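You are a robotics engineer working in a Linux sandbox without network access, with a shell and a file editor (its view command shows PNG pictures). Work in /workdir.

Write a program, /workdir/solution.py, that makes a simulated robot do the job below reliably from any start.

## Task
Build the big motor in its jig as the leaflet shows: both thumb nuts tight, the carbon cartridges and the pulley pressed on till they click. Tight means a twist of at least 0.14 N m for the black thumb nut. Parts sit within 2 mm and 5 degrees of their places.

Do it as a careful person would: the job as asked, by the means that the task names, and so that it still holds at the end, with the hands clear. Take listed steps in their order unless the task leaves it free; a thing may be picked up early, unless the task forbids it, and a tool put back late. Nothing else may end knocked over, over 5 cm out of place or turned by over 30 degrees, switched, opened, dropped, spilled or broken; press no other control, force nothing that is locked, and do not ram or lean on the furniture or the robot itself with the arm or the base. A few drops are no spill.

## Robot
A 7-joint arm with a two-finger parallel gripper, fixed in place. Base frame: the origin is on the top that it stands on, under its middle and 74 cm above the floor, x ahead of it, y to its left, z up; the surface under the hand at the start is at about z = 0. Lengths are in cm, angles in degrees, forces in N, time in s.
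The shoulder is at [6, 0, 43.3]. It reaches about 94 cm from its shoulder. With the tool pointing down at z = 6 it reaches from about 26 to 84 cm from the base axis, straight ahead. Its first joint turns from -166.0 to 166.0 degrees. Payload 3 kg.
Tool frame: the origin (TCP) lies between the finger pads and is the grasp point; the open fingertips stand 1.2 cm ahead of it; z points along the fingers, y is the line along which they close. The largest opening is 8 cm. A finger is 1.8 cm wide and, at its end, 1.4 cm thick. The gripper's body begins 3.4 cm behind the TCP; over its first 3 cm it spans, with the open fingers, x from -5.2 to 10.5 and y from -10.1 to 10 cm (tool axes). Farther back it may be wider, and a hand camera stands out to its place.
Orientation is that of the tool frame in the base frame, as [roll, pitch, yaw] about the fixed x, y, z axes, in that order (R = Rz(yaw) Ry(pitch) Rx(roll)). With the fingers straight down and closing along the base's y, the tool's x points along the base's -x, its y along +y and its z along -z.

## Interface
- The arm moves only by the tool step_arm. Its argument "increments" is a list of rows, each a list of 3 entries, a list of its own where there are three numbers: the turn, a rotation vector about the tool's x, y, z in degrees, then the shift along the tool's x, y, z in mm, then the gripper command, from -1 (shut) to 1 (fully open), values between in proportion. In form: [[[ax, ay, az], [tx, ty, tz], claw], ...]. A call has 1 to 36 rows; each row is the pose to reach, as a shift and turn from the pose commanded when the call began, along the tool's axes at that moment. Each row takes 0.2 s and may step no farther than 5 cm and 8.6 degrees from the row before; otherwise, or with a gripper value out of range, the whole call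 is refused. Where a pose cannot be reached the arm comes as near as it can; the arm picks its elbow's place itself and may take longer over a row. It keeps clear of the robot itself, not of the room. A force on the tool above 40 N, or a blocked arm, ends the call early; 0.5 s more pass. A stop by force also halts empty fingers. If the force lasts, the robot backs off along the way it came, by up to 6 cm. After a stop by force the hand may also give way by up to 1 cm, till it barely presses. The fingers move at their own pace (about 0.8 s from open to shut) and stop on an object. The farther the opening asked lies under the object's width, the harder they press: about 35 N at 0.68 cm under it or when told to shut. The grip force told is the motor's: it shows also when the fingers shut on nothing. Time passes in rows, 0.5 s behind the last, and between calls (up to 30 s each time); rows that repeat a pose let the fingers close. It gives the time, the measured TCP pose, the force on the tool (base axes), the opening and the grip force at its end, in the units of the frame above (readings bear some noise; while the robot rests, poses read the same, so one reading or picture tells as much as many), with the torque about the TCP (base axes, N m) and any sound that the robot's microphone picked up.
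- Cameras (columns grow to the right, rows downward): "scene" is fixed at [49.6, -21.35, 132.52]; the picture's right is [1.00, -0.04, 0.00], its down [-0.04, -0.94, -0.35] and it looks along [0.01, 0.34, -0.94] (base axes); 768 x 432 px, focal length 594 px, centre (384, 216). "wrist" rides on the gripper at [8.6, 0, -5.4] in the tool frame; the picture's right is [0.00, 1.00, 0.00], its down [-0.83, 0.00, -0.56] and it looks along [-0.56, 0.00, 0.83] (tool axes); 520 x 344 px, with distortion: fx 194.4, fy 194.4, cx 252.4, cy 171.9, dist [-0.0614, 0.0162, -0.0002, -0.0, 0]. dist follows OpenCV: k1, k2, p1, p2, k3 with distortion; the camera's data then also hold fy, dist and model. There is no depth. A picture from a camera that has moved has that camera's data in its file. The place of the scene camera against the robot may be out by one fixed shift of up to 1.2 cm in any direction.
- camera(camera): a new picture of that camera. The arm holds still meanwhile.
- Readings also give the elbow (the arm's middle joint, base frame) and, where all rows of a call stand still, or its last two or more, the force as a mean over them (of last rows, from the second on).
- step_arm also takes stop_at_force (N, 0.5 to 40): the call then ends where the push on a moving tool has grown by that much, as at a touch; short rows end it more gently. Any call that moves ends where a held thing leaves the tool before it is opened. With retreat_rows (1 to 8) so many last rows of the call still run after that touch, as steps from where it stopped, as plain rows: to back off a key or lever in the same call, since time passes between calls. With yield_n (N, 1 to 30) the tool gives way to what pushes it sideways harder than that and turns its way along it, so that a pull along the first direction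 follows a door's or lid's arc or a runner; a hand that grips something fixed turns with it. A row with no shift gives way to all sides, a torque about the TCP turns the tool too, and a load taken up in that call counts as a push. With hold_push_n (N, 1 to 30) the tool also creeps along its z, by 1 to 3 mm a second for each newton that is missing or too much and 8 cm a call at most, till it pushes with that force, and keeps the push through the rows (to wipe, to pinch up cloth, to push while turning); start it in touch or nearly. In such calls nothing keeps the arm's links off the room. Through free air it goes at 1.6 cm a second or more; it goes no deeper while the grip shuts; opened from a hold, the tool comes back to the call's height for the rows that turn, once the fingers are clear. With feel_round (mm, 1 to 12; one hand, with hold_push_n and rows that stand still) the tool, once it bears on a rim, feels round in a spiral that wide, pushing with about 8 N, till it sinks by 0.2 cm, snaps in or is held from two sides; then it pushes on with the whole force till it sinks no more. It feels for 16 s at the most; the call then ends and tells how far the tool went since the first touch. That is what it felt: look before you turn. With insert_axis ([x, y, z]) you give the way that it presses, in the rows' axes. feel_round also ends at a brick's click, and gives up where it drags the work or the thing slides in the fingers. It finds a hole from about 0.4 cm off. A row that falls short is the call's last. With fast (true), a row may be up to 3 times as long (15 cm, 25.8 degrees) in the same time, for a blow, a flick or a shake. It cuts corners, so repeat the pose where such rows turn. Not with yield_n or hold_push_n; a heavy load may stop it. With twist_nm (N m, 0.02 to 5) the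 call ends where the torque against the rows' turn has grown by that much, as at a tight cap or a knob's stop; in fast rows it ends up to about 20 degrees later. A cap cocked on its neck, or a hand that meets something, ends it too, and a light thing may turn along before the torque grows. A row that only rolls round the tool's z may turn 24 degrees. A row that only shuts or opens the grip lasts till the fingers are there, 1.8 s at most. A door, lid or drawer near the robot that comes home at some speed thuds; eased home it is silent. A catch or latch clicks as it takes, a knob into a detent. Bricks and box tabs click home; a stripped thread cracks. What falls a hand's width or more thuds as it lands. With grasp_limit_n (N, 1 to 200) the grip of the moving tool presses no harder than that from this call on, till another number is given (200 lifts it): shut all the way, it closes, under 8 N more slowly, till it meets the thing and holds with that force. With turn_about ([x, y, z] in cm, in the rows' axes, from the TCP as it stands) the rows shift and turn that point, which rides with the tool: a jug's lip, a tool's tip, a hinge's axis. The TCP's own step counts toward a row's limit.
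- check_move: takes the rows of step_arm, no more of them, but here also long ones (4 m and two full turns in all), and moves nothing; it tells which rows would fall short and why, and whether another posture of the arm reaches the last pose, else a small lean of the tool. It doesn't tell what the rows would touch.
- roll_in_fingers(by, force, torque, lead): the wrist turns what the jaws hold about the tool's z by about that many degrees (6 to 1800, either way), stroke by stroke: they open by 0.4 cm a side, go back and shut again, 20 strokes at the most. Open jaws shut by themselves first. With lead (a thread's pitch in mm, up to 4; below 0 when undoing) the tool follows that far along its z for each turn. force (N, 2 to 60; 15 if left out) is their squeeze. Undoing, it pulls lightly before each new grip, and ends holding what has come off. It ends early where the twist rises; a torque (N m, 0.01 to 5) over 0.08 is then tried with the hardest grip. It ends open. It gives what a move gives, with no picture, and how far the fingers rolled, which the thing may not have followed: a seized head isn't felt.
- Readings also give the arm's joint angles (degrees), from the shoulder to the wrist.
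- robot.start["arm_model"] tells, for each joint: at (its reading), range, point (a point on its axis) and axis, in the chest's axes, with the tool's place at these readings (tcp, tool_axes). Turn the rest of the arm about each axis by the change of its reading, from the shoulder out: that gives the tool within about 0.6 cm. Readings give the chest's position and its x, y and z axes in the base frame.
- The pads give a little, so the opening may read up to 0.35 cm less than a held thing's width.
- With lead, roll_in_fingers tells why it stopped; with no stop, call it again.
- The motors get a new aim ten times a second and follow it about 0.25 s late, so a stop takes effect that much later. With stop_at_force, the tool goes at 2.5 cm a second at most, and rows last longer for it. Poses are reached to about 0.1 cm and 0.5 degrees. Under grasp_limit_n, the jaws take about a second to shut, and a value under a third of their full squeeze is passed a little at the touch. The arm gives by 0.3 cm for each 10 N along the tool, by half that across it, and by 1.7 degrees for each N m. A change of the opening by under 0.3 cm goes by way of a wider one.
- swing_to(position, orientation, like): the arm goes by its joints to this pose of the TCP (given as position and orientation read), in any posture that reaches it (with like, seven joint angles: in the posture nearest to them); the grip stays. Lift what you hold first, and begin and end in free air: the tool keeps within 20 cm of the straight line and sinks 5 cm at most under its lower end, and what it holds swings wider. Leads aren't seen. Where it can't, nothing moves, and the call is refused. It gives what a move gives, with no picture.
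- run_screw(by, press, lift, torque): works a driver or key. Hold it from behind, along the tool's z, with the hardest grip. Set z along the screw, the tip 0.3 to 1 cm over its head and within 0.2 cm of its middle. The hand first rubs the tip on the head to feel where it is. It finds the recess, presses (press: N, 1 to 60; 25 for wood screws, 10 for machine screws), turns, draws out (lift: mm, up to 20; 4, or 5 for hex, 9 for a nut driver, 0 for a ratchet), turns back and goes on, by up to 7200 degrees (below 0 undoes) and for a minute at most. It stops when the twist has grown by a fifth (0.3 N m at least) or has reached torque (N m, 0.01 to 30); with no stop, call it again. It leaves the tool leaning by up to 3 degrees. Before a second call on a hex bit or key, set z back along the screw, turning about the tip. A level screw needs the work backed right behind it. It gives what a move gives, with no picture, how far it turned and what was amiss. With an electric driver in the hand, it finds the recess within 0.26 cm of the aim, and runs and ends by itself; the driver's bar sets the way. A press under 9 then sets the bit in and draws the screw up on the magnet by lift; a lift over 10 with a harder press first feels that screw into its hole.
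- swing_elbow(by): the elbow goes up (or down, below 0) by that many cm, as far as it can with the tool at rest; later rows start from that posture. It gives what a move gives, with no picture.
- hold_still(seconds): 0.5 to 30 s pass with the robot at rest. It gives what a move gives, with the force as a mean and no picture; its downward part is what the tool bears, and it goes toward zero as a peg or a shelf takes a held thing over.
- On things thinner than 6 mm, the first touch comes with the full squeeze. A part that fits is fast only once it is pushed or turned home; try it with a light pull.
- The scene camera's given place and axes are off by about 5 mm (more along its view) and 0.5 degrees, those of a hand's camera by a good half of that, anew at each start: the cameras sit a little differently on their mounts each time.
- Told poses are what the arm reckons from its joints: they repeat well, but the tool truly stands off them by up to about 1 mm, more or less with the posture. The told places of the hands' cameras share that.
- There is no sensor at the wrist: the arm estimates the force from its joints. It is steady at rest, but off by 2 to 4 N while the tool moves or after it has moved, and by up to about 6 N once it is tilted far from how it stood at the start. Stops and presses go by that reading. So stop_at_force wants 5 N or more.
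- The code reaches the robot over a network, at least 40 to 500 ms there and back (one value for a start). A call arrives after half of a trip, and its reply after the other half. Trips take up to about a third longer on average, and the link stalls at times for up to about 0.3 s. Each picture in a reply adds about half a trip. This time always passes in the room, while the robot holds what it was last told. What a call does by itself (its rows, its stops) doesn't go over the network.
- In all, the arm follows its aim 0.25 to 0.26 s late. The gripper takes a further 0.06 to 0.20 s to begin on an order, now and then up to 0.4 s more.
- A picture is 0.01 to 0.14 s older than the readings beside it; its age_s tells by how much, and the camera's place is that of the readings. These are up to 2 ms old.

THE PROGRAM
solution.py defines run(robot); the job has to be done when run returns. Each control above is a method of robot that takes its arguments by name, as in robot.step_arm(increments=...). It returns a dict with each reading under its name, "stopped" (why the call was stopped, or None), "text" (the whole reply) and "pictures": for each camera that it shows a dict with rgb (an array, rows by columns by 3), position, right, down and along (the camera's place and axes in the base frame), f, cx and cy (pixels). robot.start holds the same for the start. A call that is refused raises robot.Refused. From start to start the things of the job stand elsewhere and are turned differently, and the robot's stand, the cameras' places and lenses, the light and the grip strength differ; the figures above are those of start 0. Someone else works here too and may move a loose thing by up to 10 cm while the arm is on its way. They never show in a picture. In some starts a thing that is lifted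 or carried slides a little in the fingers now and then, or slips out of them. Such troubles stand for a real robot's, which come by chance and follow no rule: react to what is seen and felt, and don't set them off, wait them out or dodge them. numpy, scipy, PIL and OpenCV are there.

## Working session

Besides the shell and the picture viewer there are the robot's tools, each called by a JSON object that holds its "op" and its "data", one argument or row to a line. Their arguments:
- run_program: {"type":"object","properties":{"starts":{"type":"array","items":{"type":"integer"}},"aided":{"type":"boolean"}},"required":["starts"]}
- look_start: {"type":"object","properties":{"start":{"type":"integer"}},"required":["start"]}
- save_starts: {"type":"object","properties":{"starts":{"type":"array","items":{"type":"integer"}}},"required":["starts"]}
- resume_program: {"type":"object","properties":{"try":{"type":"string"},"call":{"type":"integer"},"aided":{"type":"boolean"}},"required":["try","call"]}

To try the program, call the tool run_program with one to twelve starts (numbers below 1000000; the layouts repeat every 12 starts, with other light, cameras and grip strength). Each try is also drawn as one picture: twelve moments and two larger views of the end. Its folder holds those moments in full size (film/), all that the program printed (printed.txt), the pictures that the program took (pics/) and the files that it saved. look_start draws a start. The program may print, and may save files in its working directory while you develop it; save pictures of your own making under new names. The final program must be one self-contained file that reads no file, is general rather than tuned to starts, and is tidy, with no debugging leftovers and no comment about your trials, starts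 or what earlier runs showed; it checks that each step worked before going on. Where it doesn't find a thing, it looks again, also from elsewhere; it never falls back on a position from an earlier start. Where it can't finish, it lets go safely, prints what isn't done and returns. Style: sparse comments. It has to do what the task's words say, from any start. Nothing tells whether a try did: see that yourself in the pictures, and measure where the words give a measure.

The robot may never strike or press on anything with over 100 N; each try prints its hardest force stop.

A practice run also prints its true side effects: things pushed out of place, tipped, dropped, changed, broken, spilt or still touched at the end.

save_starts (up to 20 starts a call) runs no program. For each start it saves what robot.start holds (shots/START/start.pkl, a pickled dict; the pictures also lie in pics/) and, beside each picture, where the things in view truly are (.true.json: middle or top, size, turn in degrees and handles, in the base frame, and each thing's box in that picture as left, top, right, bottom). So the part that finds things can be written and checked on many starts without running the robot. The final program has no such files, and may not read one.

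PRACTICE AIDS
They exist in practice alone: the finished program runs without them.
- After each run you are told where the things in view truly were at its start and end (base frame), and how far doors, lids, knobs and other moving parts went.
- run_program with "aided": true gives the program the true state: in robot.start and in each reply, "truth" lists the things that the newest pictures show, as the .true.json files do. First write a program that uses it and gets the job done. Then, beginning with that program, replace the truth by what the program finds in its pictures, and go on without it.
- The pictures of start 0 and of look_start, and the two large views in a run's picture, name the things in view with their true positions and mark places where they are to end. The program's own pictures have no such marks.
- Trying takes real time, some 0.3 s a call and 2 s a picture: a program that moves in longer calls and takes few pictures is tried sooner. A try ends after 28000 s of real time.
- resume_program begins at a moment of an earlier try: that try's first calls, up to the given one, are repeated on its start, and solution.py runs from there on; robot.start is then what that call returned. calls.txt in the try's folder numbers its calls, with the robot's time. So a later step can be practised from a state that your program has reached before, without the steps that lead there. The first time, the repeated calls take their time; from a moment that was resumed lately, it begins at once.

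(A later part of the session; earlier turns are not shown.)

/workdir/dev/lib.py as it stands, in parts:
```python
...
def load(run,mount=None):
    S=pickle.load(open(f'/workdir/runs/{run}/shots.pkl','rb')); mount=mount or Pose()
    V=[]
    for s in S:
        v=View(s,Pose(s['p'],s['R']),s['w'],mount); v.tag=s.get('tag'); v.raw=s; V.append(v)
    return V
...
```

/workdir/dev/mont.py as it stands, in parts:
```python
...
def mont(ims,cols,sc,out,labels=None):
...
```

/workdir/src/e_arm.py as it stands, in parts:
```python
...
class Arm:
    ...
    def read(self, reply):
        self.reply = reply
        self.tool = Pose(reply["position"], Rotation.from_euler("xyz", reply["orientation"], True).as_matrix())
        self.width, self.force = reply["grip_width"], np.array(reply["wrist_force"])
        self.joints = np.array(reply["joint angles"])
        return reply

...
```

```bash
cd /workdir && cat dev/m1.py dev/m4.py dev/mont.py dev/e5.py dev/e4.py; ls runs shots/0 shots/0/pics; python3 -c "
import json,glob
for f in glob.glob('shots/7/pics/*.true.json')+glob.glob('shots/7/*.true.json'):
    print(f); print(open(f).read()[:3000])
"
```

```text
from lib import *
from scipy.optimize import least_squares
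V=load('005_start4')
def bearing(): return Shape(Lathe([(.42,.1,'s'),(.52,0,'s'),(.62,0,'r'),(.93,0,'s'),(1.1,0,'s'),(1.1,.7,'s'),(.93,.7,'r'),(.62,.7,'s'),(.52,.7,'s'),(.42,.6,'s')]))
def hole(x,y,r): return arc(r,360,0,20,(x,y))
def plate(a=3.3,b=1.85,r1=.33,r2=.35,h=1.,R=1.35,ri=1.13,zf=1.,rc=.7): 
    return Shape(Prism(rectangle(8.6,5.4),0,h,'s',[hole(a,0,r1),hole(-a,0,r1),hole(0,b,r2),hole(0,-b,r2),hole(0,0,ri+.1)]),Lathe([(rc,0,'s'),(R,0,'s'),(R,1.4,'s'),(ri,1.4,'s'),(ri,zf,'s'),(rc,zf,'s')]))
def housing(): return Shape(Lathe([(2.47,0,'s'),(2.65,0,'s'),(2.65,6,'s'),(2.47,6,'s')]))
def cart(): return Shape(Lathe([(0,0,'k'),(.15,0,'k'),(.28,.15,'k'),(.28,.5,'b'),(.32,.5,'b'),(.32,1.6,'k'),(.6,1.6,'k'),(.6,3,'k'),(.28,3,'b'),(0,3,'b')]))
def pole(Ro=2.2,Ri=1.7,a=56): return Shape(Prism(np.vstack([arc(Ro,90-a,90+a,16),arc(Ri,90+a,90-a,16)]),0,4.2,'r'))
items=[(bearing(),at(38.5,16,2.6),range(19,23)),(plate(),at(63.9,33.8,1.8,-87),range(43,47)),(housing(),at(33,8.8,0),range(51,55)),(cart(),at(52.1,33.5,1.8),range(39,43)),(pole(),at(31.8,19.7,1.8,-21)@at(0,-1.57),range(23,27))]
mount=Pose()
for it,reach in enumerate([6,5,4,3,2,2,1.5,1.5]):
    obs=[]
    for k,(sh,po,idx) in enumerate(items):
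        for i in idx:
            v=V[i]; v.mount=mount
            P,uv,n=seen_edges(v,sh,po); d,w=find_edges(v,uv,n,reach)
            obs.append((k,v,P,uv+d[:,None]*n,n,w))
    def unpack(x):
        m=mount@Pose(x[:3],rot(x[3:6]))
        return m,[items[k][1].moved([*x[6+3*k:8+3*k],0]).turned(Z*x[8+3*k]) for k in range(len(items))]
    def res(x):
        m,ps=unpack(x)
        return np.concatenate([np.sqrt(w)*np.sum((v.project(ps[k](P),v.told@m)-t)*n,1) for k,v,P,t,n,w in obs]+[x*.01])
    r=least_squares(res,np.zeros(6+3*len(items)),loss='cauchy',f_scale=max(.3,reach/4))
    mount,ps=unpack(r.x); items=[(a,p,c) for (a,b,c),p in zip(items,ps)]
    print(reach,mount.p.round(3),rotvec(mount.R).round(2),np.median(abs(r.fun)).round(3))
for a,p,c in items: print(p.p.round(2),round(p.yaw,1))
pickle.dump((mount.p,mount.R),open('/workdir/dev/mount4.pkl','wb'))
ims=[]
for sh,po,idx in items:
    for i in list(idx)[1:]:
        V[i].mount=mount; im=overlay(V[i],[(sh,po)],sc=360/2/int(sh.radius*V[i].scale(po(sh.middle))*1.2+5)); ims.append(im)
mont(ims,5,1,'/workdir/pics/v.png')
from lib import *
from scipy.spatial import cKDTree
mount=Pose(*pickle.load(open('mount4.pkl','rb')))
V=load('005_start4',mount); V8=load('008_start4',mount)
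def hole(x,y,r): return arc(r,360,0,20,(x,y))
def sector(Ri,Ro,mid,a): return np.vstack([arc(Ro,mid-a,mid+a,14),arc(Ri,mid+a,mid-a,14)])
def bell(zp=2.4,R=2.42,zt=3.3,Ri=1.62,Ro=2.25,a=57,zs=2.9,rc=1.24,rp=1.14,zf=2.9,rh=.43,xr=3.3,rr=.2,rt=.25,z1=9.3,sl=2.,L=8.4,W=5.6):
    sw=.13
    return Shape(Prism(rectangle(L,W),1.8,zp,'s',[hole(0,0,rh+.2)]),
      Prism(rectangle(2*sl,sw,(0,W/2-sw/2)),zp-.05,zp+.02,'r'),Prism(rectangle(2*sl,sw,(0,-W/2+sw/2)),zp-.05,zp+.02,'b'),
      Prism(arc(R,n=48),zp,zt,'s',[sector(Ri,Ro,90,a)[::-1],sector(Ri,Ro,270,a)[::-1],arc(rc,360,0,36)]),
      Prism(sector(Ri,Ro,90,a),zs-.1,zs,'r'),Prism(sector(Ri,Ro,270,a),zs-.1,zs,'b'),
      Lathe([(rh,1.8,'s'),(rc+.15,1.8,'s'),(rc+.15,zt-.1,'s'),(rp,zt-.1,'s'),(rp,zf,'s'),(rh,zf,'s')]),
      *[Lathe([(0,zp,'s'),(rr,zp,'s'),(rr,z1,'s'),(rt,z1,'s'),(rt,10.5,'s'),(rt-.1,10.6,'s'),(0,10.6,'s')],(x,0)) for x in (-xr,xr)])
def plate(a=3.3,b=1.85,r1=.33,r2=.35,h=1.,R=1.35,ri=1.13,zf=1.,rc=.67,zt=1.4): 
    return Shape(Prism(rectangle(8.6,5.4),0,h,'s',[hole(a,0,r1),hole(-a,0,r1),hole(0,b,r2),hole(0,-b,r2),hole(0,0,ri+.1)]),Lathe([(rc,0,'s'),(R,0,'s'),(R,zt,'s'),(ri,zt,'s'),(ri,zf,'s'),(rc,zf,'s')]))
def pole(Ro=2.2,Ri=1.7,a=56,h=4.2): return Shape(Prism(sector(Ri,Ro,90,a),0,h,'r'))
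def armature(R=2.25,zd=5.7,td=.3,rb=.86,rc=1.5,z0=2.3,z1=5.,rs=.4):
    return Shape(Lathe([(0,0,'s'),(.3,0,'s'),(rs,.1,'s'),(rs,z0,'s'),(rc,z0,'s'),(rc,z1,'s'),(.6,z1,'s'),(.6,zd-td,'s'),(R,zd-td,'s'),(R,zd,'s'),(rb,zd,'k'),(rs,zd,'s'),(rs,10.8,'s'),(.28,10.9,'s'),(0,10.9,'s')]))
def housing(R=2.65,Ri=2.47): return Shape(Lathe([(Ri,0,'s'),(R,0,'s'),(R,6,'s'),(Ri,6,'s')]))
def nut(R=1.02,rh=.27,rc=.66,hc=.4): return Shape(Lathe([(rh,0,'k'),(rc,0,'k'),(rc,hc,'k'),(R,hc,'k'),(R,1.4,'k'),(rh,1.4,'k')]))
import inspect
def shapefit(fn,views,po,dof=3):
    P0={k:v.default for k,v in inspect.signature(fn).parameters.items()}; par=dict(P0)
    for reach in (3,2,1.5,1.5,1.2):
        sh=fn(**par); alts=[fn(**{**par,k:par[k]+(.04 if par[k]<30 else 1)}) for k in par]
        A=[];b=[];W=[]
        for v in views:
            P,uv,n=seen_edges(v,sh,po); d,w=find_edges(v,uv,n,reach); eye=po.local(v.camera.p)
            def near(s):
                Q=np.vstack([k[0] for bd in s.bodies for k in bd.edges(eye,.03)]); return v.project(po(Q[cKDTree(Q).query(P)[1]]))
            u0=near(sh)
            J=[np.sum((near(s)-u0)*n,1) for s in alts]+[np.sum((v.project(q(P))-uv)*n,1) for q in (po.moved(.04*X),po.moved(.04*Y),po.turned(Z*.5))]
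            A.append(np.array(J).T); b.append(d); W.append(w/(1+(d/(reach/3))**2))
        A,b,W=np.vstack(A),np.concatenate(b),np.concatenate(W)
        H=A.T@(A*W[:,None])+.3*np.eye(A.shape[1]); x=np.linalg.solve(H,A.T@(W*b))
        for k,dx in zip(par,x): par[k]+=dx*(.04 if par[k]<30 else 1)
        po=po.moved([.04*x[-3],.04*x[-2],0]).turned(Z*.5*x[-1])
    print(fn.__name__,{k:round(float(v),2) for k,v in par.items()},po.p.round(2),round(po.yaw,1))
    return fn(**par),po
ims=[]
for fn,views,po,show in [(bell,V[15:19]+V8[8:],at(51.05,20.6),[4]),(plate,V[43:47],at(63.93,33.87,1.8,-87.1),[2]),(pole,V[23:27],at(31.25,18.34,1.8,-20.8),[]),(armature,V[27:31],at(37.65,30.6,1.8),[1]),(housing,V[51:55],at(33.04,8.89),[]),(nut,V[35:39],at(47.15,30,1.8),[]),(nut,V[56:59],at(78.4,8,1.4)@Pose(R=rot(X*180)),[])]:
    sh,po=shapefit(fn,views,po)
    for i in show:
        h=int(sh.radius*views[i].scale(po(sh.middle))*1.1); ims.append(overlay(views[i],[(sh,po)],half=h,sc=270/h))
mont(ims,3,1,'/workdir/pics/v.png')
import sys,pickle,cv2,numpy as np
def mont(ims,cols,sc,out,labels=None):
    ims=[cv2.resize(np.ascontiguousarray(i),None,fx=sc,fy=sc,interpolation=cv2.INTER_CUBIC) for i in ims]
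    h=max(i.shape[0] for i in ims); w=max(i.shape[1] for i in ims)
    rows=(len(ims)+cols-1)//cols
    M=np.zeros((rows*h,cols*w,3),np.uint8)
    for k,i in enumerate(ims):
        if labels: cv2.putText(i,str(labels[k]),(3,14),0,.5,(255,255,0),1)
        M[k//cols*h:k//cols*h+i.shape[0],k%cols*w:k%cols*w+i.shape[1]]=i
    cv2.imwrite(out,M[:,:,::-1])
if __name__=='__main__':
    S=pickle.load(open(sys.argv[1]+'/shots.pkl','rb'))
    idx=eval(sys.argv[2]); idx=list(idx) if idx is not None else range(len(S))
    cols=int(sys.argv[3]); sc=float(sys.argv[4])
    flip=len(sys.argv)>5 and 'f' in sys.argv[5]
    crop=eval(sys.argv[6]) if len(sys.argv)>6 else None
    ims=[S[i]['rgb'] for i in idx]
    if crop: ims=[i[crop[1]:crop[3],crop[0]:crop[2]] for i in ims]
    if flip: ims=[i[::-1,::-1] for i in ims]
    mont(ims,cols,sc,'/workdir/pics/v.png',[f"{i} {S[i].get('tag','')}" for i in idx])
    print(len(S))
def run(robot):
    try: go(robot)
    finally: dump()
def go(robot):
    a=Arm(robot); K=a.kinematics
    J=np.array([51,20.5,0.])
    glide(a,Pose([55,20,25],pointing(0)))
    far=Pose([92,20,10],pointing(0))
    print(robot.check_move(increments=[a.row(Pose([70,20,20],pointing(0)))])); 
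    print(robot.check_move(increments=[a.row(Pose([70,20,20],pointing(0))),a.row(far),a.row(Pose([70,20,20],pointing(0)))]))
    print(robot.check_move(increments=[a.row(Pose([55,20,25],pointing(-140)))]))
    a.go(Pose([95,20,25],pointing(0))); print(a.reply['text'])
    a.go(Pose([70,20,25],pointing(0))); print(a.reply['text'])
    a.aim=a.tool
    # reach limits
    for pitch in (0,-10,-20,-30,-40,-50):
        out=[]
        for r in (76,78,80,81,82,83,84,85,86):
            g=Pose(K.shoulder*[1,1,0]+[r*np.cos(.3),r*np.sin(.3),3.5],pointing(17,pitch))
            t=robot.check_move(increments=[a.row(g)])['text']; q=K.solve(g)
            out.append((r,t[:12],None if q is None else int(q[3])))
        print(pitch,out)
    g=Pose([55,20,20],pointing(0)); glide(a,g); print('err',a.tool.p-g.p,a.tool.gap(g), K.forward(a.joints)[0].gap(a.tool))
    for d in ([.05,0,0],[0,.03,0],[0,0,-.04],[-.1,.1,0]):
        g=g.moved(d); a.go(g,hold=1); print('small',(a.tool.p-g.p).round(2),end=' '); a.trim(g,.015); print((a.tool.p-g.p).round(2),a.tool.gap(g))
    a.fingers(3); print(a.reply['text'][:140])
    for psi in (0,25,32,38,44,50,90,-38):
        g=Pose(J+[0,0,13],pointing(psi)); glide(a,g,z=13); a.go(g.moved([0,0,-3.6]),stop_at_force=6,step=.5)
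        r=a.go(g.moved([0,0,-8.6]),step=.2,stop_at_force=6); print(psi,a.tool.p,a.force,r and r[:30],a.reply['ft_torque'])
        keep(a.look(),f'psi{psi}')
        a.go(g,step=2)
    a.fingers(8)
    for yaw,pitch,d in ((90,0,15.5),(90,20,15),(90,34,15),(90,-15,17),(50,10,16),(130,10,16),(0,10,17),(180,10,17),(-70,20,16)):
        g=aim_cam(a,J+[0,0,3],d,yaw,pitch); g.p[2]=max(g.p[2],8 if abs(yaw-90)<1 else 9); glide(a,g,z=15,hold=1,stop_at_force=15); keep(a.look(),'bell')
    a.shift([0,0,10])
def run(robot):
    a=Arm(robot)
    c=robot.start['pictures']['scene']
    r,d,al=c['right'],c['down'],c['along']
    T=robot.start['truth']
    def find(n,k=0): return [t for t in T if t['name']==n][k]
    four=abs(c['position'][0]-52.4)<1
    def go(p,R,like=None):
        try:
            kw={} if like is None else dict(like=list(map(float,like)))
            o=a.read(robot.swing_to(position=list(map(float,p)),orientation=list(map(float,Rot.from_matrix(R).as_euler('xyz',degrees=True))),**kw))
            a.cp,a.cR=a.p.copy(),a.R.copy(); return True
        except robot.Refused as e: print(e)
    if four: L=[('brass spacer',0,.4,2.6),('black thumb nut',0,.6,3.4),('carbon cartridge',0,.8,2.6),('armature',0,1.8,2.4),('white impeller',0,.7,5.4),('motor end plate',0,.7,7)]
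    else: L=[('ball bearing',1,.5,3.6),('brass pulley',0,.5,3.8),('blue pole piece',0,1.0,2.4),('steel motor housing',0,1.2,7)]
    a.move([50,10,35],down(0)); home=a.q.copy()
    for n,k,depth,w in L:
        t=find(n,k); p=np.array(t['centre'],float); p[2]=t['foot_top_z'][1]-depth+1.2
        yaw=90 if n=='white impeller' else 20
        if n=='white impeller': yaw=90
        if n=='motor end plate': yaw=(t['yaw']+90)%180-90; p[2]=1.8+.3+1.2
        if 'pole' in n:
            yaw=(t['yaw']+90)%180-90
        a.move([*p[:2],24],down(yaw),width=w); a.move(p+[0,0,2.5],hold=1); a.shot(tag=n+' pre')
        a.move(p,step=1,hold=1,stop_at_force=10); print(n,p,a.p,a.f)
        a.move(width=0,hold=6,grasp_limit_n=15); print(a.w,a.last['gripper_force']); a.shot(tag=n+' shut')
        a.move([*p[:2],24],step=3); a.shot(tag=n+' up')
        a.move([50,10,40],down(0))
        D=15 if n not in('armature',) else 19
        off={'armature':4.5,'steel motor housing':3.5,'blue pole piece':2.2,'carbon cartridge':1.8}.get(n,1.2)
        R0=np.column_stack([al,np.cross(r,al),r])
        ok=go(c['position']+al*(D+14),R0)
        if ok:
            a.move(c['position']+al*D-r*off,R0,hold=1); a.shot('scene',n+' side'); a.shot(tag=n+' hi')
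            R1=R0@rot([0,-40,0])
            a.move(c['position']+al*(D+2)-R1[:,2]*off,R1,hold=1); a.shot('scene',n+' below')
            a.move(c['position']+al*(D+14),R0)
        go([50,10,40],down(0),home)
        a.move([*p[:2],24],down(yaw)); a.move(p+[0,0,1]); a.move(p+[0,0,-.3],step=.3,stop_at_force=6); print('down',a.p,a.f)
        a.move(width=w,hold=4); a.move([*p[:2],24],step=3)
    a.save()
runs:
002_start4
004_start4
005_start4
006_start1
006_start4
006_start5
007_start4
007_start5
008_start4

shots/0:
pics
start.pkl

shots/0/pics:
000_scene.json
000_scene.png
000_scene.true.json
000_wrist.json
000_wrist.png
000_wrist.true.json
shots/7/pics/000_wrist.true.json
{"time_s": 0.0, "things": [{"name": "red pole piece", "centre": [18.1, 28.8, 3.9], "size": [3.7, 1.3, 4.2], "yaw": -62.0, "tilt": 0, "foot_top_z": [1.8, 6.0]}, {"name": "blue pole piece", "centre": [32.2, 14.0, 2.1], "size": [3.7, 1.3, 4.2], "yaw": 136.0, "tilt": 0, "foot_top_z": [0.0, 4.2], "box": [139, 70, 163, 92]}, {"name": "ball bearing", "centre": [38.5, 21.0, 3.0], "size": [2.3, 2.1, 0.7], "yaw": 0.0, "tilt": 0, "foot_top_z": [2.6, 3.3], "box": [193, 114, 206, 128]}, {"name": "ball bearing", "centre": [63.5, 21.0, 3.0], "size": [2.3, 2.1, 0.7], "yaw": 0.0, "tilt": 0, "foot_top_z": [2.6, 3.3], "box": [210, 216, 220, 224]}, {"name": "armature", "centre": [23.8, 24.6, 7.3], "size": [4.5, 4.5, 10.9], "yaw": 177.0, "tilt": 0, "foot_top_z": [1.8, 12.7], "box": [184, -10, 225, 35]}, {"name": "steel motor housing", "centre": [46.7, 39.1, 4.8], "size": [5.3, 5.3, 6.0], "yaw": 135.0, "tilt": 0, "foot_top_z": [1.8, 7.8], "box": [284, 146, 319, 188]}, {"name": "brass spacer", "centre": [40.9, 39.7, 2.6], "size": [1.3, 1.3, 1.6], "yaw": -77.0, "tilt": 0, "foot_top_z": [1.8, 3.4], "box": [301, 128, 310, 138]},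 {"name": "motor end plate", "centre": [72.7, 39.4, 2.5], "size": [8.6, 5.4, 1.4], "yaw": -55.0, "tilt": 0, "foot_top_z": [1.8, 3.2], "box": [268, 228, 305, 252]}, {"name": "white impeller", "centre": [74.0, 11.2, 0.9], "size": [4.3, 4.3, 1.8], "yaw": -83.0, "tilt": 0, "foot_top_z": [0.0, 1.8], "box": [179, 235, 194, 246]}, {"name": "black thumb nut", "centre": [73.7, 25.3, 2.5], "size": [2.1, 2.1, 1.4], "yaw": -70.0, "tilt": 0, "foot_top_z": [1.8, 3.2], "box": [231, 241, 239, 248]}, {"name": "black thumb nut", "centre": [64.7, 41.7, 2.5], "size": [2.1, 2.1, 1.4], "yaw": 74.0, "tilt": 0, "foot_top_z": [1.8, 3.2], "box": [294, 218, 304, 227]}, {"name": "carbon cartridge", "centre": [59.6, 24.9, 3.3], "size": [1.2, 1.2, 3.0], "yaw": -119.0, "tilt": 0, "foot_top_z": [1.8, 4.8], "box": [227, 205, 233, 217]}, {"name": "carbon cartridge", "centre": [80.8, 36.9, 3.3], "size": [1.2, 1.2, 3.0], "yaw": -170.0, "tilt": 0, "foot_top_z": [1.8, 4.8], "box": [273, 256, 278, 266]}, {"name": "brass pulley", "centre": [57.4, 12.9, 0.7], "size": [2.4, 2.4, 1.4], "yaw": -147.0, "tilt": 0, "foot_top_z": [0.0, 1.4], "box": [174, 189, 186, 202]}, {"name": "motor end bell", "centre": [51.0, 25.5, 6.2], "size": [8.4, 5.6, 8.8], "yaw": 0.0, "tilt": 0, "foot_top_z": [1.8, 10.6], "box": [216, 160, 245, 219]}, {"name": "big motor board", "centre": [51.0, 32.5, 2.6], "size": [72.0, 32.0, 5.2], "yaw": 0.0, "tilt": 0, "foot_top_z": [0.0, 5.2], "box": [147, -8, 393, 266]}]}
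shots/7/pics/000_scene.true.json
{"time_s": 0.0, "things": [{"name": "red pole piece", "centre": [18.1, 28.8, 3.9], "size": [3.7, 1.3, 4.2], "yaw": -62.0, "tilt": 0, "foot_top_z": [1.8, 6.0], "box": [323, 104, 333, 123]}, {"name": "blue pole piece", "centre": [32.2, 14.0, 2.1], "size": [3.7, 1.3, 4.2], "yaw": 136.0, "tilt": 0, "foot_top_z": [0.0, 4.2], "box": [313, 186, 321, 207]}, {"name": "ball bearing", "centre": [38.5, 21.0, 3.0], "size": [2.3, 2.1, 0.7], "yaw": 0.0, "tilt": 0, "foot_top_z": [2.6, 3.3], "box": [354, 192, 363, 202]}, {"name": "ball bearing", "centre": [63.5, 21.0, 3.0], "size": [2.3, 2.1, 0.7], "yaw": 0.0, "tilt": 0, "foot_top_z": [2.6, 3.3], "box": [427, 273, 438, 283]}, {"name": "armature", "centre": [23.8, 24.6, 7.3], "size": [4.5, 4.5, 10.9], "yaw": 177.0, "tilt": 0, "foot_top_z": [1.8, 12.7], "box": [319, 121, 339, 147]}, {"name": "steel motor housing", "centre": [46.7, 39.1, 4.8], "size": [5.3, 5.3, 6.0], "yaw": 135.0, "tilt": 0, "foot_top_z": [1.8, 7.8], "box": [430, 155, 455, 187]}, {"name": "brass spacer", "centre": [40.9, 39.7, 2.6], "size": [1.3, 1.3, 1.6], "yaw": -77.0, "tilt": 0, "foot_top_z": [1.8, 3.4], "box": [424, 152, 430, 160]}, {"name": "motor end plate", "centre": [72.7, 39.4, 2.5], "size": [8.6, 5.4, 1.4], "yaw": -55.0, "tilt": 0, "foot_top_z": [1.8, 3.2], "box": [506, 236, 538, 279]}, {"name": "white impeller", "centre": [74.0, 11.2, 0.9], "size": [4.3, 4.3, 1.8], "yaw": -83.0, "tilt": 0, "foot_top_z": [0.0, 1.8], "box": [421, 336, 441, 357]}, {"name": "black thumb nut", "centre": [73.7, 25.3, 2.5], "size": [2.1, 2.1, 1.4], "yaw": -70.0, "tilt": 0, "foot_top_z": [1.8, 3.2], "box": [474, 296, 485, 307]}, {"name": "black thumb nut", "centre": [64.7, 41.7, 2.5], "size": [2.1, 2.1, 1.4], "yaw": 74.0, "tilt": 0, "foot_top_z": [1.8, 3.2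], "box": [499, 218, 510, 229]}, {"name": "carbon cartridge", "centre": [59.6, 24.9, 3.3], "size": [1.2, 1.2, 3.0], "yaw": -119.0, "tilt": 0, "foot_top_z": [1.8, 4.8], "box": [431, 249, 437, 256]}, {"name": "carbon cartridge", "centre": [80.8, 36.9, 3.3], "size": [1.2, 1.2, 3.0], "yaw": -170.0, "tilt": 0, "foot_top_z": [1.8, 4.8], "box": [539, 286, 546, 293]}, {"name": "brass pulley", "centre": [57.4, 12.9, 0.7], "size": [2.4, 2.4, 1.4], "yaw": -147.0, "tilt": 0, "foot_top_z": [0.0, 1.4], "box": [380, 277, 391, 290]}, {"name": "motor end bell", "centre": [51.0, 25.5, 6.2], "size": [8.4, 5.6, 8.8], "yaw": 0.0, "tilt": 0, "foot_top_z": [1.8, 10.6], "box": [388, 200, 431, 246]}, {"name": "big motor board", "centre": [51.0, 32.5, 2.6], "size": [72.0, 32.0, 5.2], "yaw": 0.0, "tilt": 0, "foot_top_z": [0.0, 5.2], "box": [281, 87, 598, 378]}]}
```

View /workdir/start0/pics/000_scene.png

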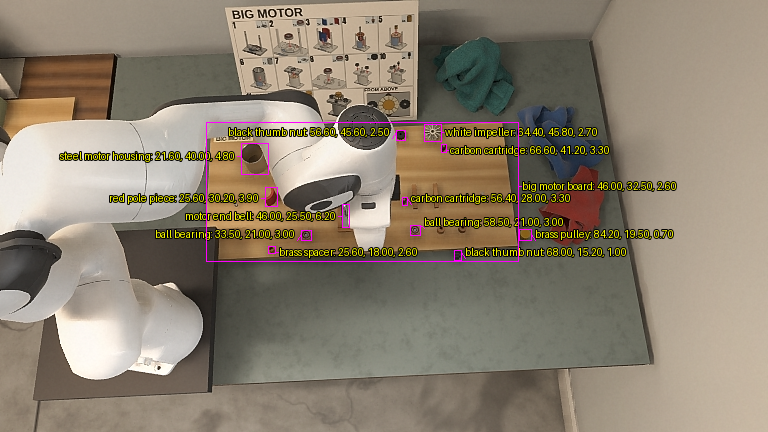

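```bash
cd /workdir && cat > dev/lay.py <<'E'
import json,glob,numpy as np
def things(s):
    T={}
    for cam in ('scene','wrist'):
        for t in json.load(open(f'/workdir/shots/{s}/pics/000_{cam}.true.json'))['things']:
            T[(t['name'],tuple(t['centre']))]=t
    return T
def layout(L):
    T={}
    for s in range(L,32,12): T.update(things(s))
    return list(T.values())
if __name__=='__main__':
    for L in range(12):
        T=layout(L); b=[t for t in T if 'bell' in t['name']][0]
        a=np.radians(b['yaw']); R=np.array([[np.cos(a),-np.sin(a)],[np.sin(a),np.cos(a)]])
        print('L',L,b['centre'],b['yaw'],len(T))
        out=[]
        for t in sorted(T,key=lambda t:t['name']):
            if 'bell' in t['name'] or 'board' in t['name'] or 'bearing' in t['name']: continue
            p=(np.array(t['centre'][:2])-b['centre'][:2])@R
            n=t['name'].split()[-1] if 'pole' not in t['name'] else t['name'].split()[0]
            out.append(f"{n[:5]}({p[0]:.0f},{p[1]:.0f}|z{t['foot_top_z'][0]:.1f} r{np.hypot(t['centre'][0]-6,t['centre'][1]):.0f}"+(f" TILT{t['tilt']} {t['size']}" if t['tilt']>2 else '')+")")
        print('  ',' '.join(out))
E
python3 dev/lay.py
```

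```text
L 0 [46.0, 25.5, 6.2] 0.0 16
   armat(-4,19|z1.8 r57) nut(22,-10|z-0.4 r64 TILT90 [2.1, 2.1, 1.4]) nut(11,20|z1.8 r68) blue(3,-8|z1.8 r46) pulle(38,-6|z0.0 r81) space(-20,-8|z1.8 r27) cartr(10,2|z1.8 r58) cartr(21,16|z1.8 r73) plate(-13,12|z1.8 r46) red(-20,5|z1.8 r36) housi(-24,14|z1.8 r43) impel(18,20|z1.8 r74)
L 1 [46.0, 20.5, 6.2] 0.0 17
   armat(-18,13|z1.8 r40) nut(10,20|z1.8 r65) nut(34,4|z1.8 r77) blue(-36,2|z1.8 r23) pulle(28,16|z1.8 r77) space(-8,5|z1.8 r41) cartr(-5,7|z1.8 r45) cartr(10,2|z1.8 r54) leafl(-3,36|z0.0 r68) plate(3,13|z1.8 r55) red(1,-14|z0.0 r42 TILT90 [3.7, 1.3, 4.2]) housi(-12,-12|z0.0 r30) impel(11,-12|z0.0 r52)Traceback (most recent call last):
  File "/workdir/dev/lay.py", line 14, in <module>
    T=layout(L); b=[t for t in T if 'bell' in t['name']][0]
                   ~~~~~~~~~~~~~~~~~~~~~~~~~~~~~~~~~~~~~^^^
IndexError: list index out of range
```

```bash
cd /workdir && python3 - <<'E'
import re
s=open('dev/lay.py').read()
s=s.replace("b=[t for t in T if 'bell' in t['name']][0]","b=jig(L)")
s=s.replace("if __name__","""JIG={0:(46,25.5,0),10:(46,25.5,0),1:(46,20.5,0),2:(51,15.5,0),11:(51,15.5,0),3:(51,20.5,0),4:(51,20.5,0),5:(51,25.5,0),6:(51,25.5,0),7:(51,25.5,0),8:(47,-11,-45),9:(47,-11,-45)}
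def jig(L): x,y,w=JIG[L%12]; return dict(centre=[x,y,6.2],yaw=w)
if __name__""")
open('dev/lay.py','w').write(s)
E
python3 dev/lay.py
```

```text
L 0 [46, 25.5, 6.2] 0 16
   armat(-4,19|z1.8 r57) nut(22,-10|z-0.4 r64 TILT90 [2.1, 2.1, 1.4]) nut(11,20|z1.8 r68) blue(3,-8|z1.8 r46) pulle(38,-6|z0.0 r81) space(-20,-8|z1.8 r27) cartr(10,2|z1.8 r58) cartr(21,16|z1.8 r73) plate(-13,12|z1.8 r46) red(-20,5|z1.8 r36) housi(-24,14|z1.8 r43) impel(18,20|z1.8 r74)
L 1 [46, 20.5, 6.2] 0 17
   armat(-18,13|z1.8 r40) nut(10,20|z1.8 r65) nut(34,4|z1.8 r77) blue(-36,2|z1.8 r23) pulle(28,16|z1.8 r77) space(-8,5|z1.8 r41) cartr(-5,7|z1.8 r45) cartr(10,2|z1.8 r54) leafl(-3,36|z0.0 r68) plate(3,13|z1.8 r55) red(1,-14|z0.0 r42 TILT90 [3.7, 1.3, 4.2]) housi(-12,-12|z0.0 r30) impel(11,-12|z0.0 r52)
L 2 [51, 15.5, 6.2] 0 16
   armat(12,-11|z0.0 r57) nut(-9,-12|z0.0 r36) nut(36,-1|z1.8 r82) blue(-31,13|z1.8 r32) pulle(-4,-11|z0.0 r41) space(-0,-12|z0.0 r45) cartr(-3,-6|z1.8 r43) cartr(7,-6|z1.8 r53) leafl(-6,36|z0.0 r64) plate(9,13|z1.8 r61) red(-8,10|z1.8 r45) housi(-21,-4|z1.8 r27) impel(24,-1|z1.8 r70)
L 3 [51, 20.5, 6.2] 0 18
   armat(-34,10|z1.8 r33) nut(21,-2|z1.8 r69) nut(34,-7|z1.8 r80) blue(-18,10|z1.8 r40) pulle(-0,-13|z0.0 r45) space(-28,-11|z0.0 r20) cartr(-1,-5|z1.8 r47) cartr(29,2|z1.8 r78) leafl(-9,34|z0.0 r66) plate(28,17|z1.8 r82) red(-13,-13|z0.0 r33) red(-13,-13|z0.0 r33) housi(-10,14|z1.8 r49) impel(36,3|z1.8 r84)
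L 4 [51, 20.5, 6.2] 0 17
   armat(-13,10|z1.8 r44) nut(-4,9|z1.8 r51) nut(27,-13|z0.0 r73 TILT180 [2.1, 2.1, 1.4]) blue(-26,10|z1.8 r36) pulle(30,12|z1.8 r82) space(-6,14|z1.8 r52) cartr(1,13|z1.8 r57) cartr(25,15|z1.8 r78) leafl(-6,35|z0.0 r68) plate(13,13|z1.8 r67) red(-19,-1|z1.8 r32) housi(-18,-12|z0.0 r28) impel(4,-11|z0.0 r50)
L 5 [51, 25.5, 6.2] 0 16
   armat(-24,-9|z1.8 r27) nut(6,14|z1.8 r64) nut(5,9|z1.8 r61) blue(-8,14|z1.8 r54) pulle(5,-9|z1.8 r53) space(1,-6|z1.8 r50) cartr(-2,19|z1.8 r62) cartr(-4,12|z1.8 r56) plate(22,5|z1.8 r74) red(-28,0|z1.8 r31) housi(-29,12|z1.8 r40) impel(36,-5|z1.8 r83)
L 6 [51, 25.5, 6.2] 0 17
   armat(-12,-12|z0.0 r36) nut(1,8|z1.8 r57) nut(31,-10|z0.0 r77) blue(-29,-14|z-0.4 r20 TILT90 [3.7, 1.3, 4.2]) pulle(7,10|z1.8 r63) space(-34,10|z1.8 r37) cartr(3,14|z1.8 r62) cartr(15,6|z1.8 r68) leafl(-6,35|z0.0 r72) plate(-11,10|z1.8 r49) red(14,-10|z0.0 r60) housi(6,-14|z-0.5 r52 TILT90 [5.3, 5.3, 6.0]) impel(23,20|z1.8 r82)
L 7 [51, 25.5, 6.2] 0 17
   armat(-27,-1|z1.8 r30) nut(23,-0|z1.8 r72) nut(14,16|z1.8 r72) blue(-19,-12|z0.0 r30) pulle(6,-13|z0.0 r53) space(-10,14|z1.8 r53) cartr(9,-1|z1.8 r59) cartr(30,11|z1.8 r83) leafl(-7,35|z0.0 r72) plate(22,14|z1.8 r77) red(-33,3|z1.8 r31) housi(-4,14|z1.8 r56) impel(23,-14|z0.0 r69)
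L 8 [47, -11, 6.2] -45 16
   armat(-34,10|z1.8 r31) nut(30,-9|z1.8 r68) nut(9,22|z1.8 r63) blue(5,-7|z1.8 r44) pulle(38,6|z0.0 r80) space(-26,-0|z1.8 r23) cartr(13,12|z1.8 r59) cartr(31,10|z1.8 r75) plate(7,9|z1.8 r53) red(-15,-9|z-0.2 r24 TILT90 [3.7, 1.3, 4.2]) housi(-19,11|z1.8 r37) impel(-1,8|z1.8 r47)
L 9 [47, -11, 6.2] -45 17
   armat(-21,11|z1.8 r36) nut(35,5|z1.8 r76) nut(24,-14|z0.0 r61) blue(-10,4|z1.8 r37) pulle(30,16|z1.8 r77) space(-34,10|z1.8 r31) cartr(8,3|z1.8 r51) cartr(16,-1|z1.8 r57) leafl(-7,35|z0.0 r63) plate(27,5|z1.8 r69 TILT8 [8.6, 5.4, 1.4]) red(-28,-0|z1.8 r22) housi(-1,12|z1.8 r48) impel(1,-8|z1.8 r40)
L 10 [46, 25.5, 6.2] 0 16
   armat(-10,14|z1.8 r50) nut(15,-8|z1.8 r58) nut(38,-3|z0.0 r82) blue(-20,4|z1.8 r35) pulle(21,-10|z0.0 r63) space(-9,2|z1.8 r42) cartr(-4,18|z1.8 r56) cartr(34,-5|z1.8 r77) plate(26,9|z1.8 r75) red(-20,11|z1.8 r42) housi(3,17|z1.8 r61) impel(0,6|z1.8 r51)
L 11 [51, 15.5, 6.2] 0 16
   armat(-18,-15|z-1.6 r27 TILT77 [4.5, 4.5, 10.9]) nut(8,-1|z1.8 r55) nut(-5,-11|z0.0 r40) blue(-13,13|z1.8 r43) pulle(12,-11|z0.0 r57) space(-32,10|z1.8 r29) cartr(-7,-3|z1.8 r40) cartr(27,8|z1.8 r76) leafl(-10,35|z0.0 r61) plate(5,18|z1.8 r61) red(-22,-4|z1.8 r26) housi(-24,7|z1.8 r30) impel(36,3|z1.8 r83)
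```

```bash
cd /workdir && python3 - <<'E'
import pickle
for r in ('007_start4','007_start5','005_start4'):
    S=pickle.load(open(f'runs/{r}/shots.pkl','rb'))
    print(r,[(i,s.get('tag'),s['rgb'].shape[1]) for i,s in enumerate(S)])
E
```

```text
007_start4 [(0, 'brass spacer pre', 520), (1, 'brass spacer shut', 520), (2, 'brass spacer up', 520), (3, 'brass spacer side', 768), (4, 'brass spacer hi', 520), (5, 'brass spacer below', 768), (6, 'black thumb nut pre', 520), (7, 'black thumb nut shut', 520), (8, 'black thumb nut up', 520), (9, 'black thumb nut side', 768), (10, 'black thumb nut hi', 520), (11, 'black thumb nut below', 768), (12, 'carbon cartridge pre', 520), (13, 'carbon cartridge shut', 520), (14, 'carbon cartridge up', 520), (15, 'carbon cartridge side', 768), (16, 'carbon cartridge hi', 520), (17, 'carbon cartridge below', 768), (18, 'armature pre', 520), (19, 'armature shut', 520), (20, 'armature up', 520), (21, 'armature side', 768), (22, 'armature hi', 520), (23, 'armature below', 768), (24, 'white impeller pre', 520), (25, 'white impeller shut', 520), (26, 'white impeller up', 520), (27, 'white impeller side', 768), (28, 'white impeller hi', 520), (29, 'white impeller below', 768), (30, 'motor end plate pre', 520), (31, 'motor end plate shut', 520), (32, 'motor end plate up', 520), (33, 'motor end plate side', 768), (34, 'motor end plate hi', 520), (35, 'motor end plate below', 768)]
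007_start5 [(0, 'ball bearing pre', 520), (1, 'ball bearing shut', 520), (2, 'ball bearing up', 520), (3, 'ball bearing side', 768), (4, 'ball bearing hi', 520), (5, 'ball bearing below', 768), (6, 'brass pulley pre', 520), (7, 'brass pulley shut', 520), (8, 'brass pulley up', 520), (9, 'brass pulley side', 768), (10, 'brass pulley hi', 520), (11, 'brass pulley below', 768), (12, 'blue pole piece pre', 520), (13, 'blue pole piece shut', 520), (14, 'blue pole piece up', 520), (15, 'blue pole piece side', 768), (16, 'blue pole piece hi', 520), (17, 'blue pole piece below', 768), (18, 'steel motor housing pre', 520), (19, 'steel motor housing shut', 520), (20, 'steel motor housing up', 520), (21, 'steel motor housing side', 768), (22, 'steel motor housing hi', 520), (23, 'steel motor housing below', 768)]
005_start4 [(0, 'leaf', 520), (1, 'leaf', 520), (2, 'leaf', 520), (3, 'leaf', 520), (4, 'leaf', 520), (5, 'leaf', 520), (6, 'leaf', 520), (7, 'leaf', 520), (8, 'leaf', 520), (9, 'leaf', 520), (10, 'leaf', 520), (11, 'leaf', 520), (12, 'leaf', 520), (13, 'leaf', 520), (14, 'leaf', 520), (15, 'bell', 520), (16, 'bell', 520), (17, 'bell', 520), (18, 'bell', 520), (19, 'bear', 520), (20, 'bear', 520), (21, 'bear', 520), (22, 'bear', 520), (23, 'red', 520), (24, 'red', 520), (25, 'red', 520), (26, 'red', 520), (27, 'arm', 520), (28, 'arm', 520), (29, 'arm', 520), (30, 'arm', 520), (31, 'spacer', 520), (32, 'spacer', 520), (33, 'spacer', 520), (34, 'spacer', 520), (35, 'nut', 520), (36, 'nut', 520), (37, 'nut', 520), (38, 'nut', 520), (39, 'cart', 520), (40, 'cart', 520), (41, 'cart', 520), (42, 'cart', 520), (43, 'plate', 520), (44, 'plate', 520), (45, 'plate', 520), (46, 'plate', 520), (47, 'imp', 520), (48, 'imp', 520), (49, 'imp', 520), (50, 'imp', 520), (51, 'hous', 520), (52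, 'hous', 520), (53, 'hous', 520), (54, 'hous', 520), (55, 'nutU', 520), (56, 'nutU', 520), (57, 'nutU', 520), (58, 'nutU', 520), (59, 'pul', 520), (60, 'pul', 520), (61, 'pul', 520), (62, 'pul', 520)]
```

```bash
cd /workdir && python3 - <<'E'
import pickle,sys,numpy as np,cv2
sys.path.insert(0,'dev')
from mont import mont
A=pickle.load(open('runs/007_start4/shots.pkl','rb'));B=pickle.load(open('runs/007_start5/shots.pkl','rb'))
ims=[]
for S,i in ((A,21),(A,23),(A,27),(A,29),(B,9),(B,11),(A,33),(A,35),(B,21)):
    im=S[i]['rgb'][16:416,184:584]; ims.append((255*(im/255)**.7).astype(np.uint8))
mont(ims,3,1,'pics/v.png')
E
```

```text
(no output)
```

View /workdir/pics/v.png

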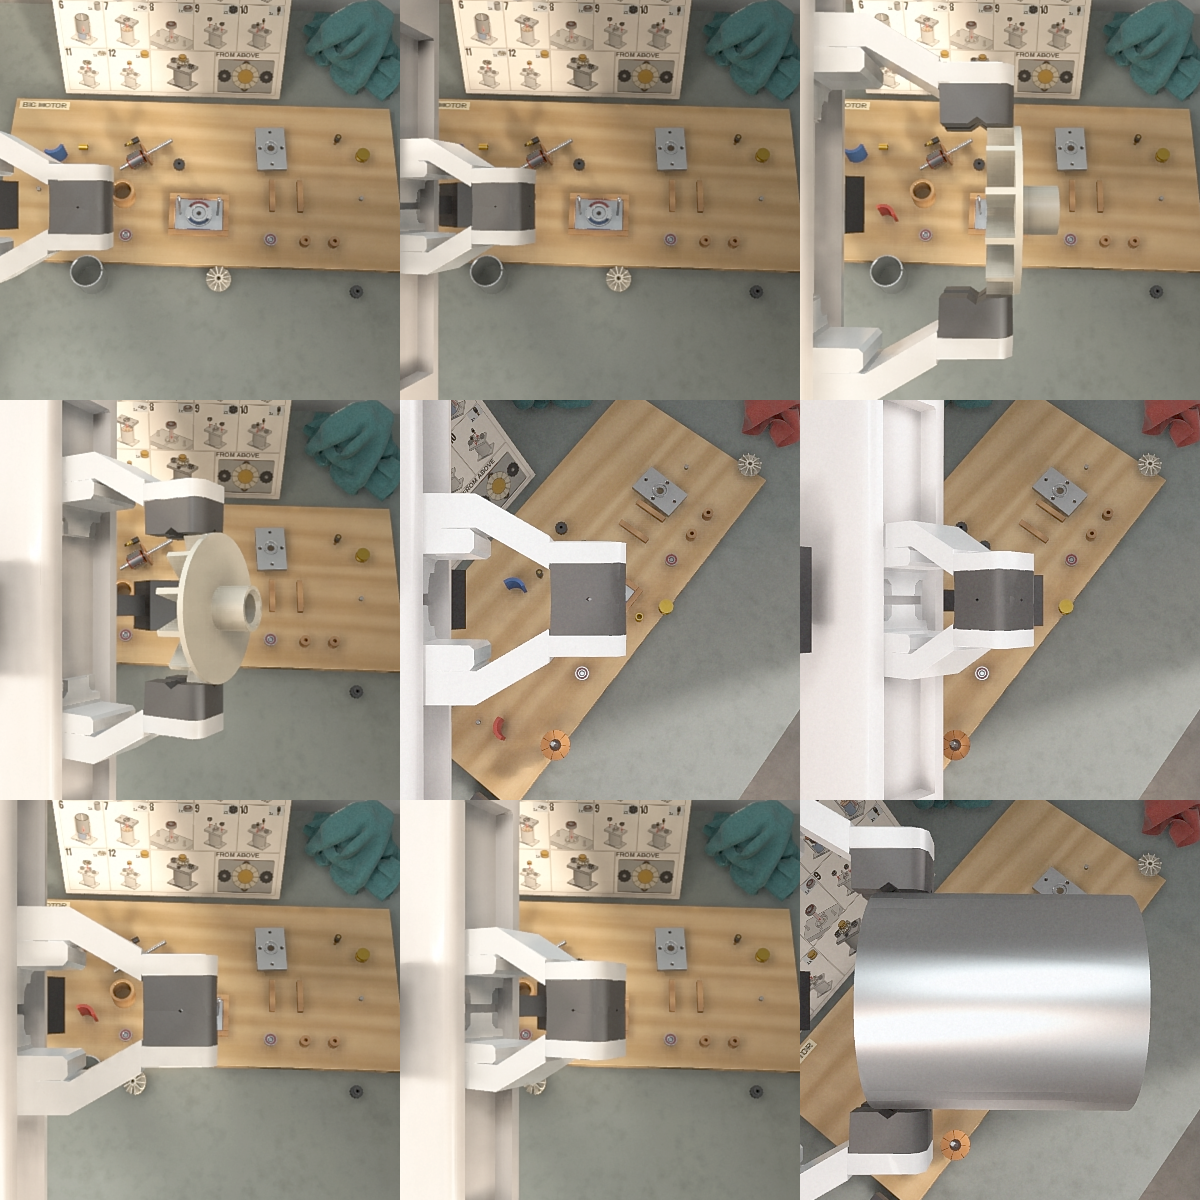

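```bash
cd /workdir && cat runs/007_start5/printed.txt | cut -c1-200; cat runs/007_start4/printed.txt | cut -c1-200; python3 dev/mont.py runs/007_start5 "[6,7,8]" 3 2 f "(170,200,340,344)"
```

```text
ball bearing [63.5 21.   4. ] [63.49 20.98  4.03] [-0.1  1.1  0.8]
2.18 12.4
STOP stopped in row 5: the force on the tool changed by as much as was asked; the commanded pose now lies on the row's line, as far along as the tool got
down [63.4  21.03  4.  ] [ 1.2 -0.2  1.1]
STOP stopped in row 6: the force on the tool passed its limit at 40 N (the readings are from after the stop); the commanded pose is now the measured one
STOP stopped in row 2: the force on the tool changed by as much as was asked; the commanded pose now lies on the row's line, as far along as the tool got
brass pulley [56.2 16.8  3.9] [56.43 16.94  7.13] [1.1 0.2 0.3]
0.0 6.0
STOP stopped in row 5: the force on the tool passed its limit at 40 N (the readings are from after the stop); the commanded pose is now the measured one
STOP stopped in row 3: the force on the tool changed by as much as was asked; the commanded pose now lies on the row's line, as far along as the tool got
down [56.41 17.01  7.08] [-1.  -0.9  1.1]
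blue pole piece [43.4 39.1  6.2] [43.59 39.15  5.94] [ 0.6 -0.8  0.6]
0.77 30.1
STOP stopped in row 5: the force on the tool changed by as much as was asked; the commanded pose now lies on the row's line, as far along as the tool got
down [43.51 39.11  6.38] [-1.2  0.6  1.4]
steel motor housing [21.9 37.   7.8] [21.87 37.08  7.78] [ 0.3 -2.7  1.1]
5.17 13.0
STOP stopped in row 5: the force on the tool changed by as much as was asked; the commanded pose now lies on the row's line, as far along as the tool got
down [21.68 36.77  7.78] [ 0.6  0.3 -1.6]
brass spacer [45.3 34.5  4.2] [45.26 34.53  4.22] [0.6 0.8 0.5]
1.15 13.6
it found no way there; nothing moved
down [30.91 33.29  6.52] [ 0.2 -0.3 -0.1]
black thumb nut [47.1 29.9  3.8] [32.99 28.81  6.13] [ 0.3  0.7 -0.3]
0.0 15.1
STOP stopped in row 4: the force on the tool changed by as much as was asked; the commanded pose now lies on the row's line, as far along as the tool got
down [46.88 29.98  4.42] [-0.4 -0.3 -0.2]
carbon cartridge [52.1 33.5  5.2] [52.08 33.48  5.24] [0.5 0.7 0.6]
1.12 13.5
it found no way there; nothing moved
STOP stopped in row 5: the force on the tool changed by as much as was asked; the commanded pose now lies on the row's line, as far along as the tool got
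down [37.89 32.69  6.64] [ 0.  -0.3  0.8]
armature [37.6 30.5 12.1] [37.62 30.5  12.13] [0.  0.7 0.6]
0.0 27.0
down [37.75 30.62 11.93] [0.2 0.1 0.4]
white impeller [54.7  9.2  2.3] [54.72  9.34  2.34] [0.7 0.4 0.3]
4.12 13.1
it found no way there; nothing moved
down [41.58  8.63  3.1 ] [0.6 0.4 1.7]
STOP stopped in row 3: the force on the tool changed by as much as was asked; the commanded pose now lies on the row's line, as far along as the tool got
motor end plate [63.9 33.8  3.3] [49.48 33.78  3.82] [0.5 0.4 2.4]
0.0 16.2
STOP stopped in row 2: the force on the tool changed by as much as was asked; the commanded pose now lies on the row's line, as far along as the tool got
down [63.96 33.84  4.43] [-0.6  1.   1.4]
24
```

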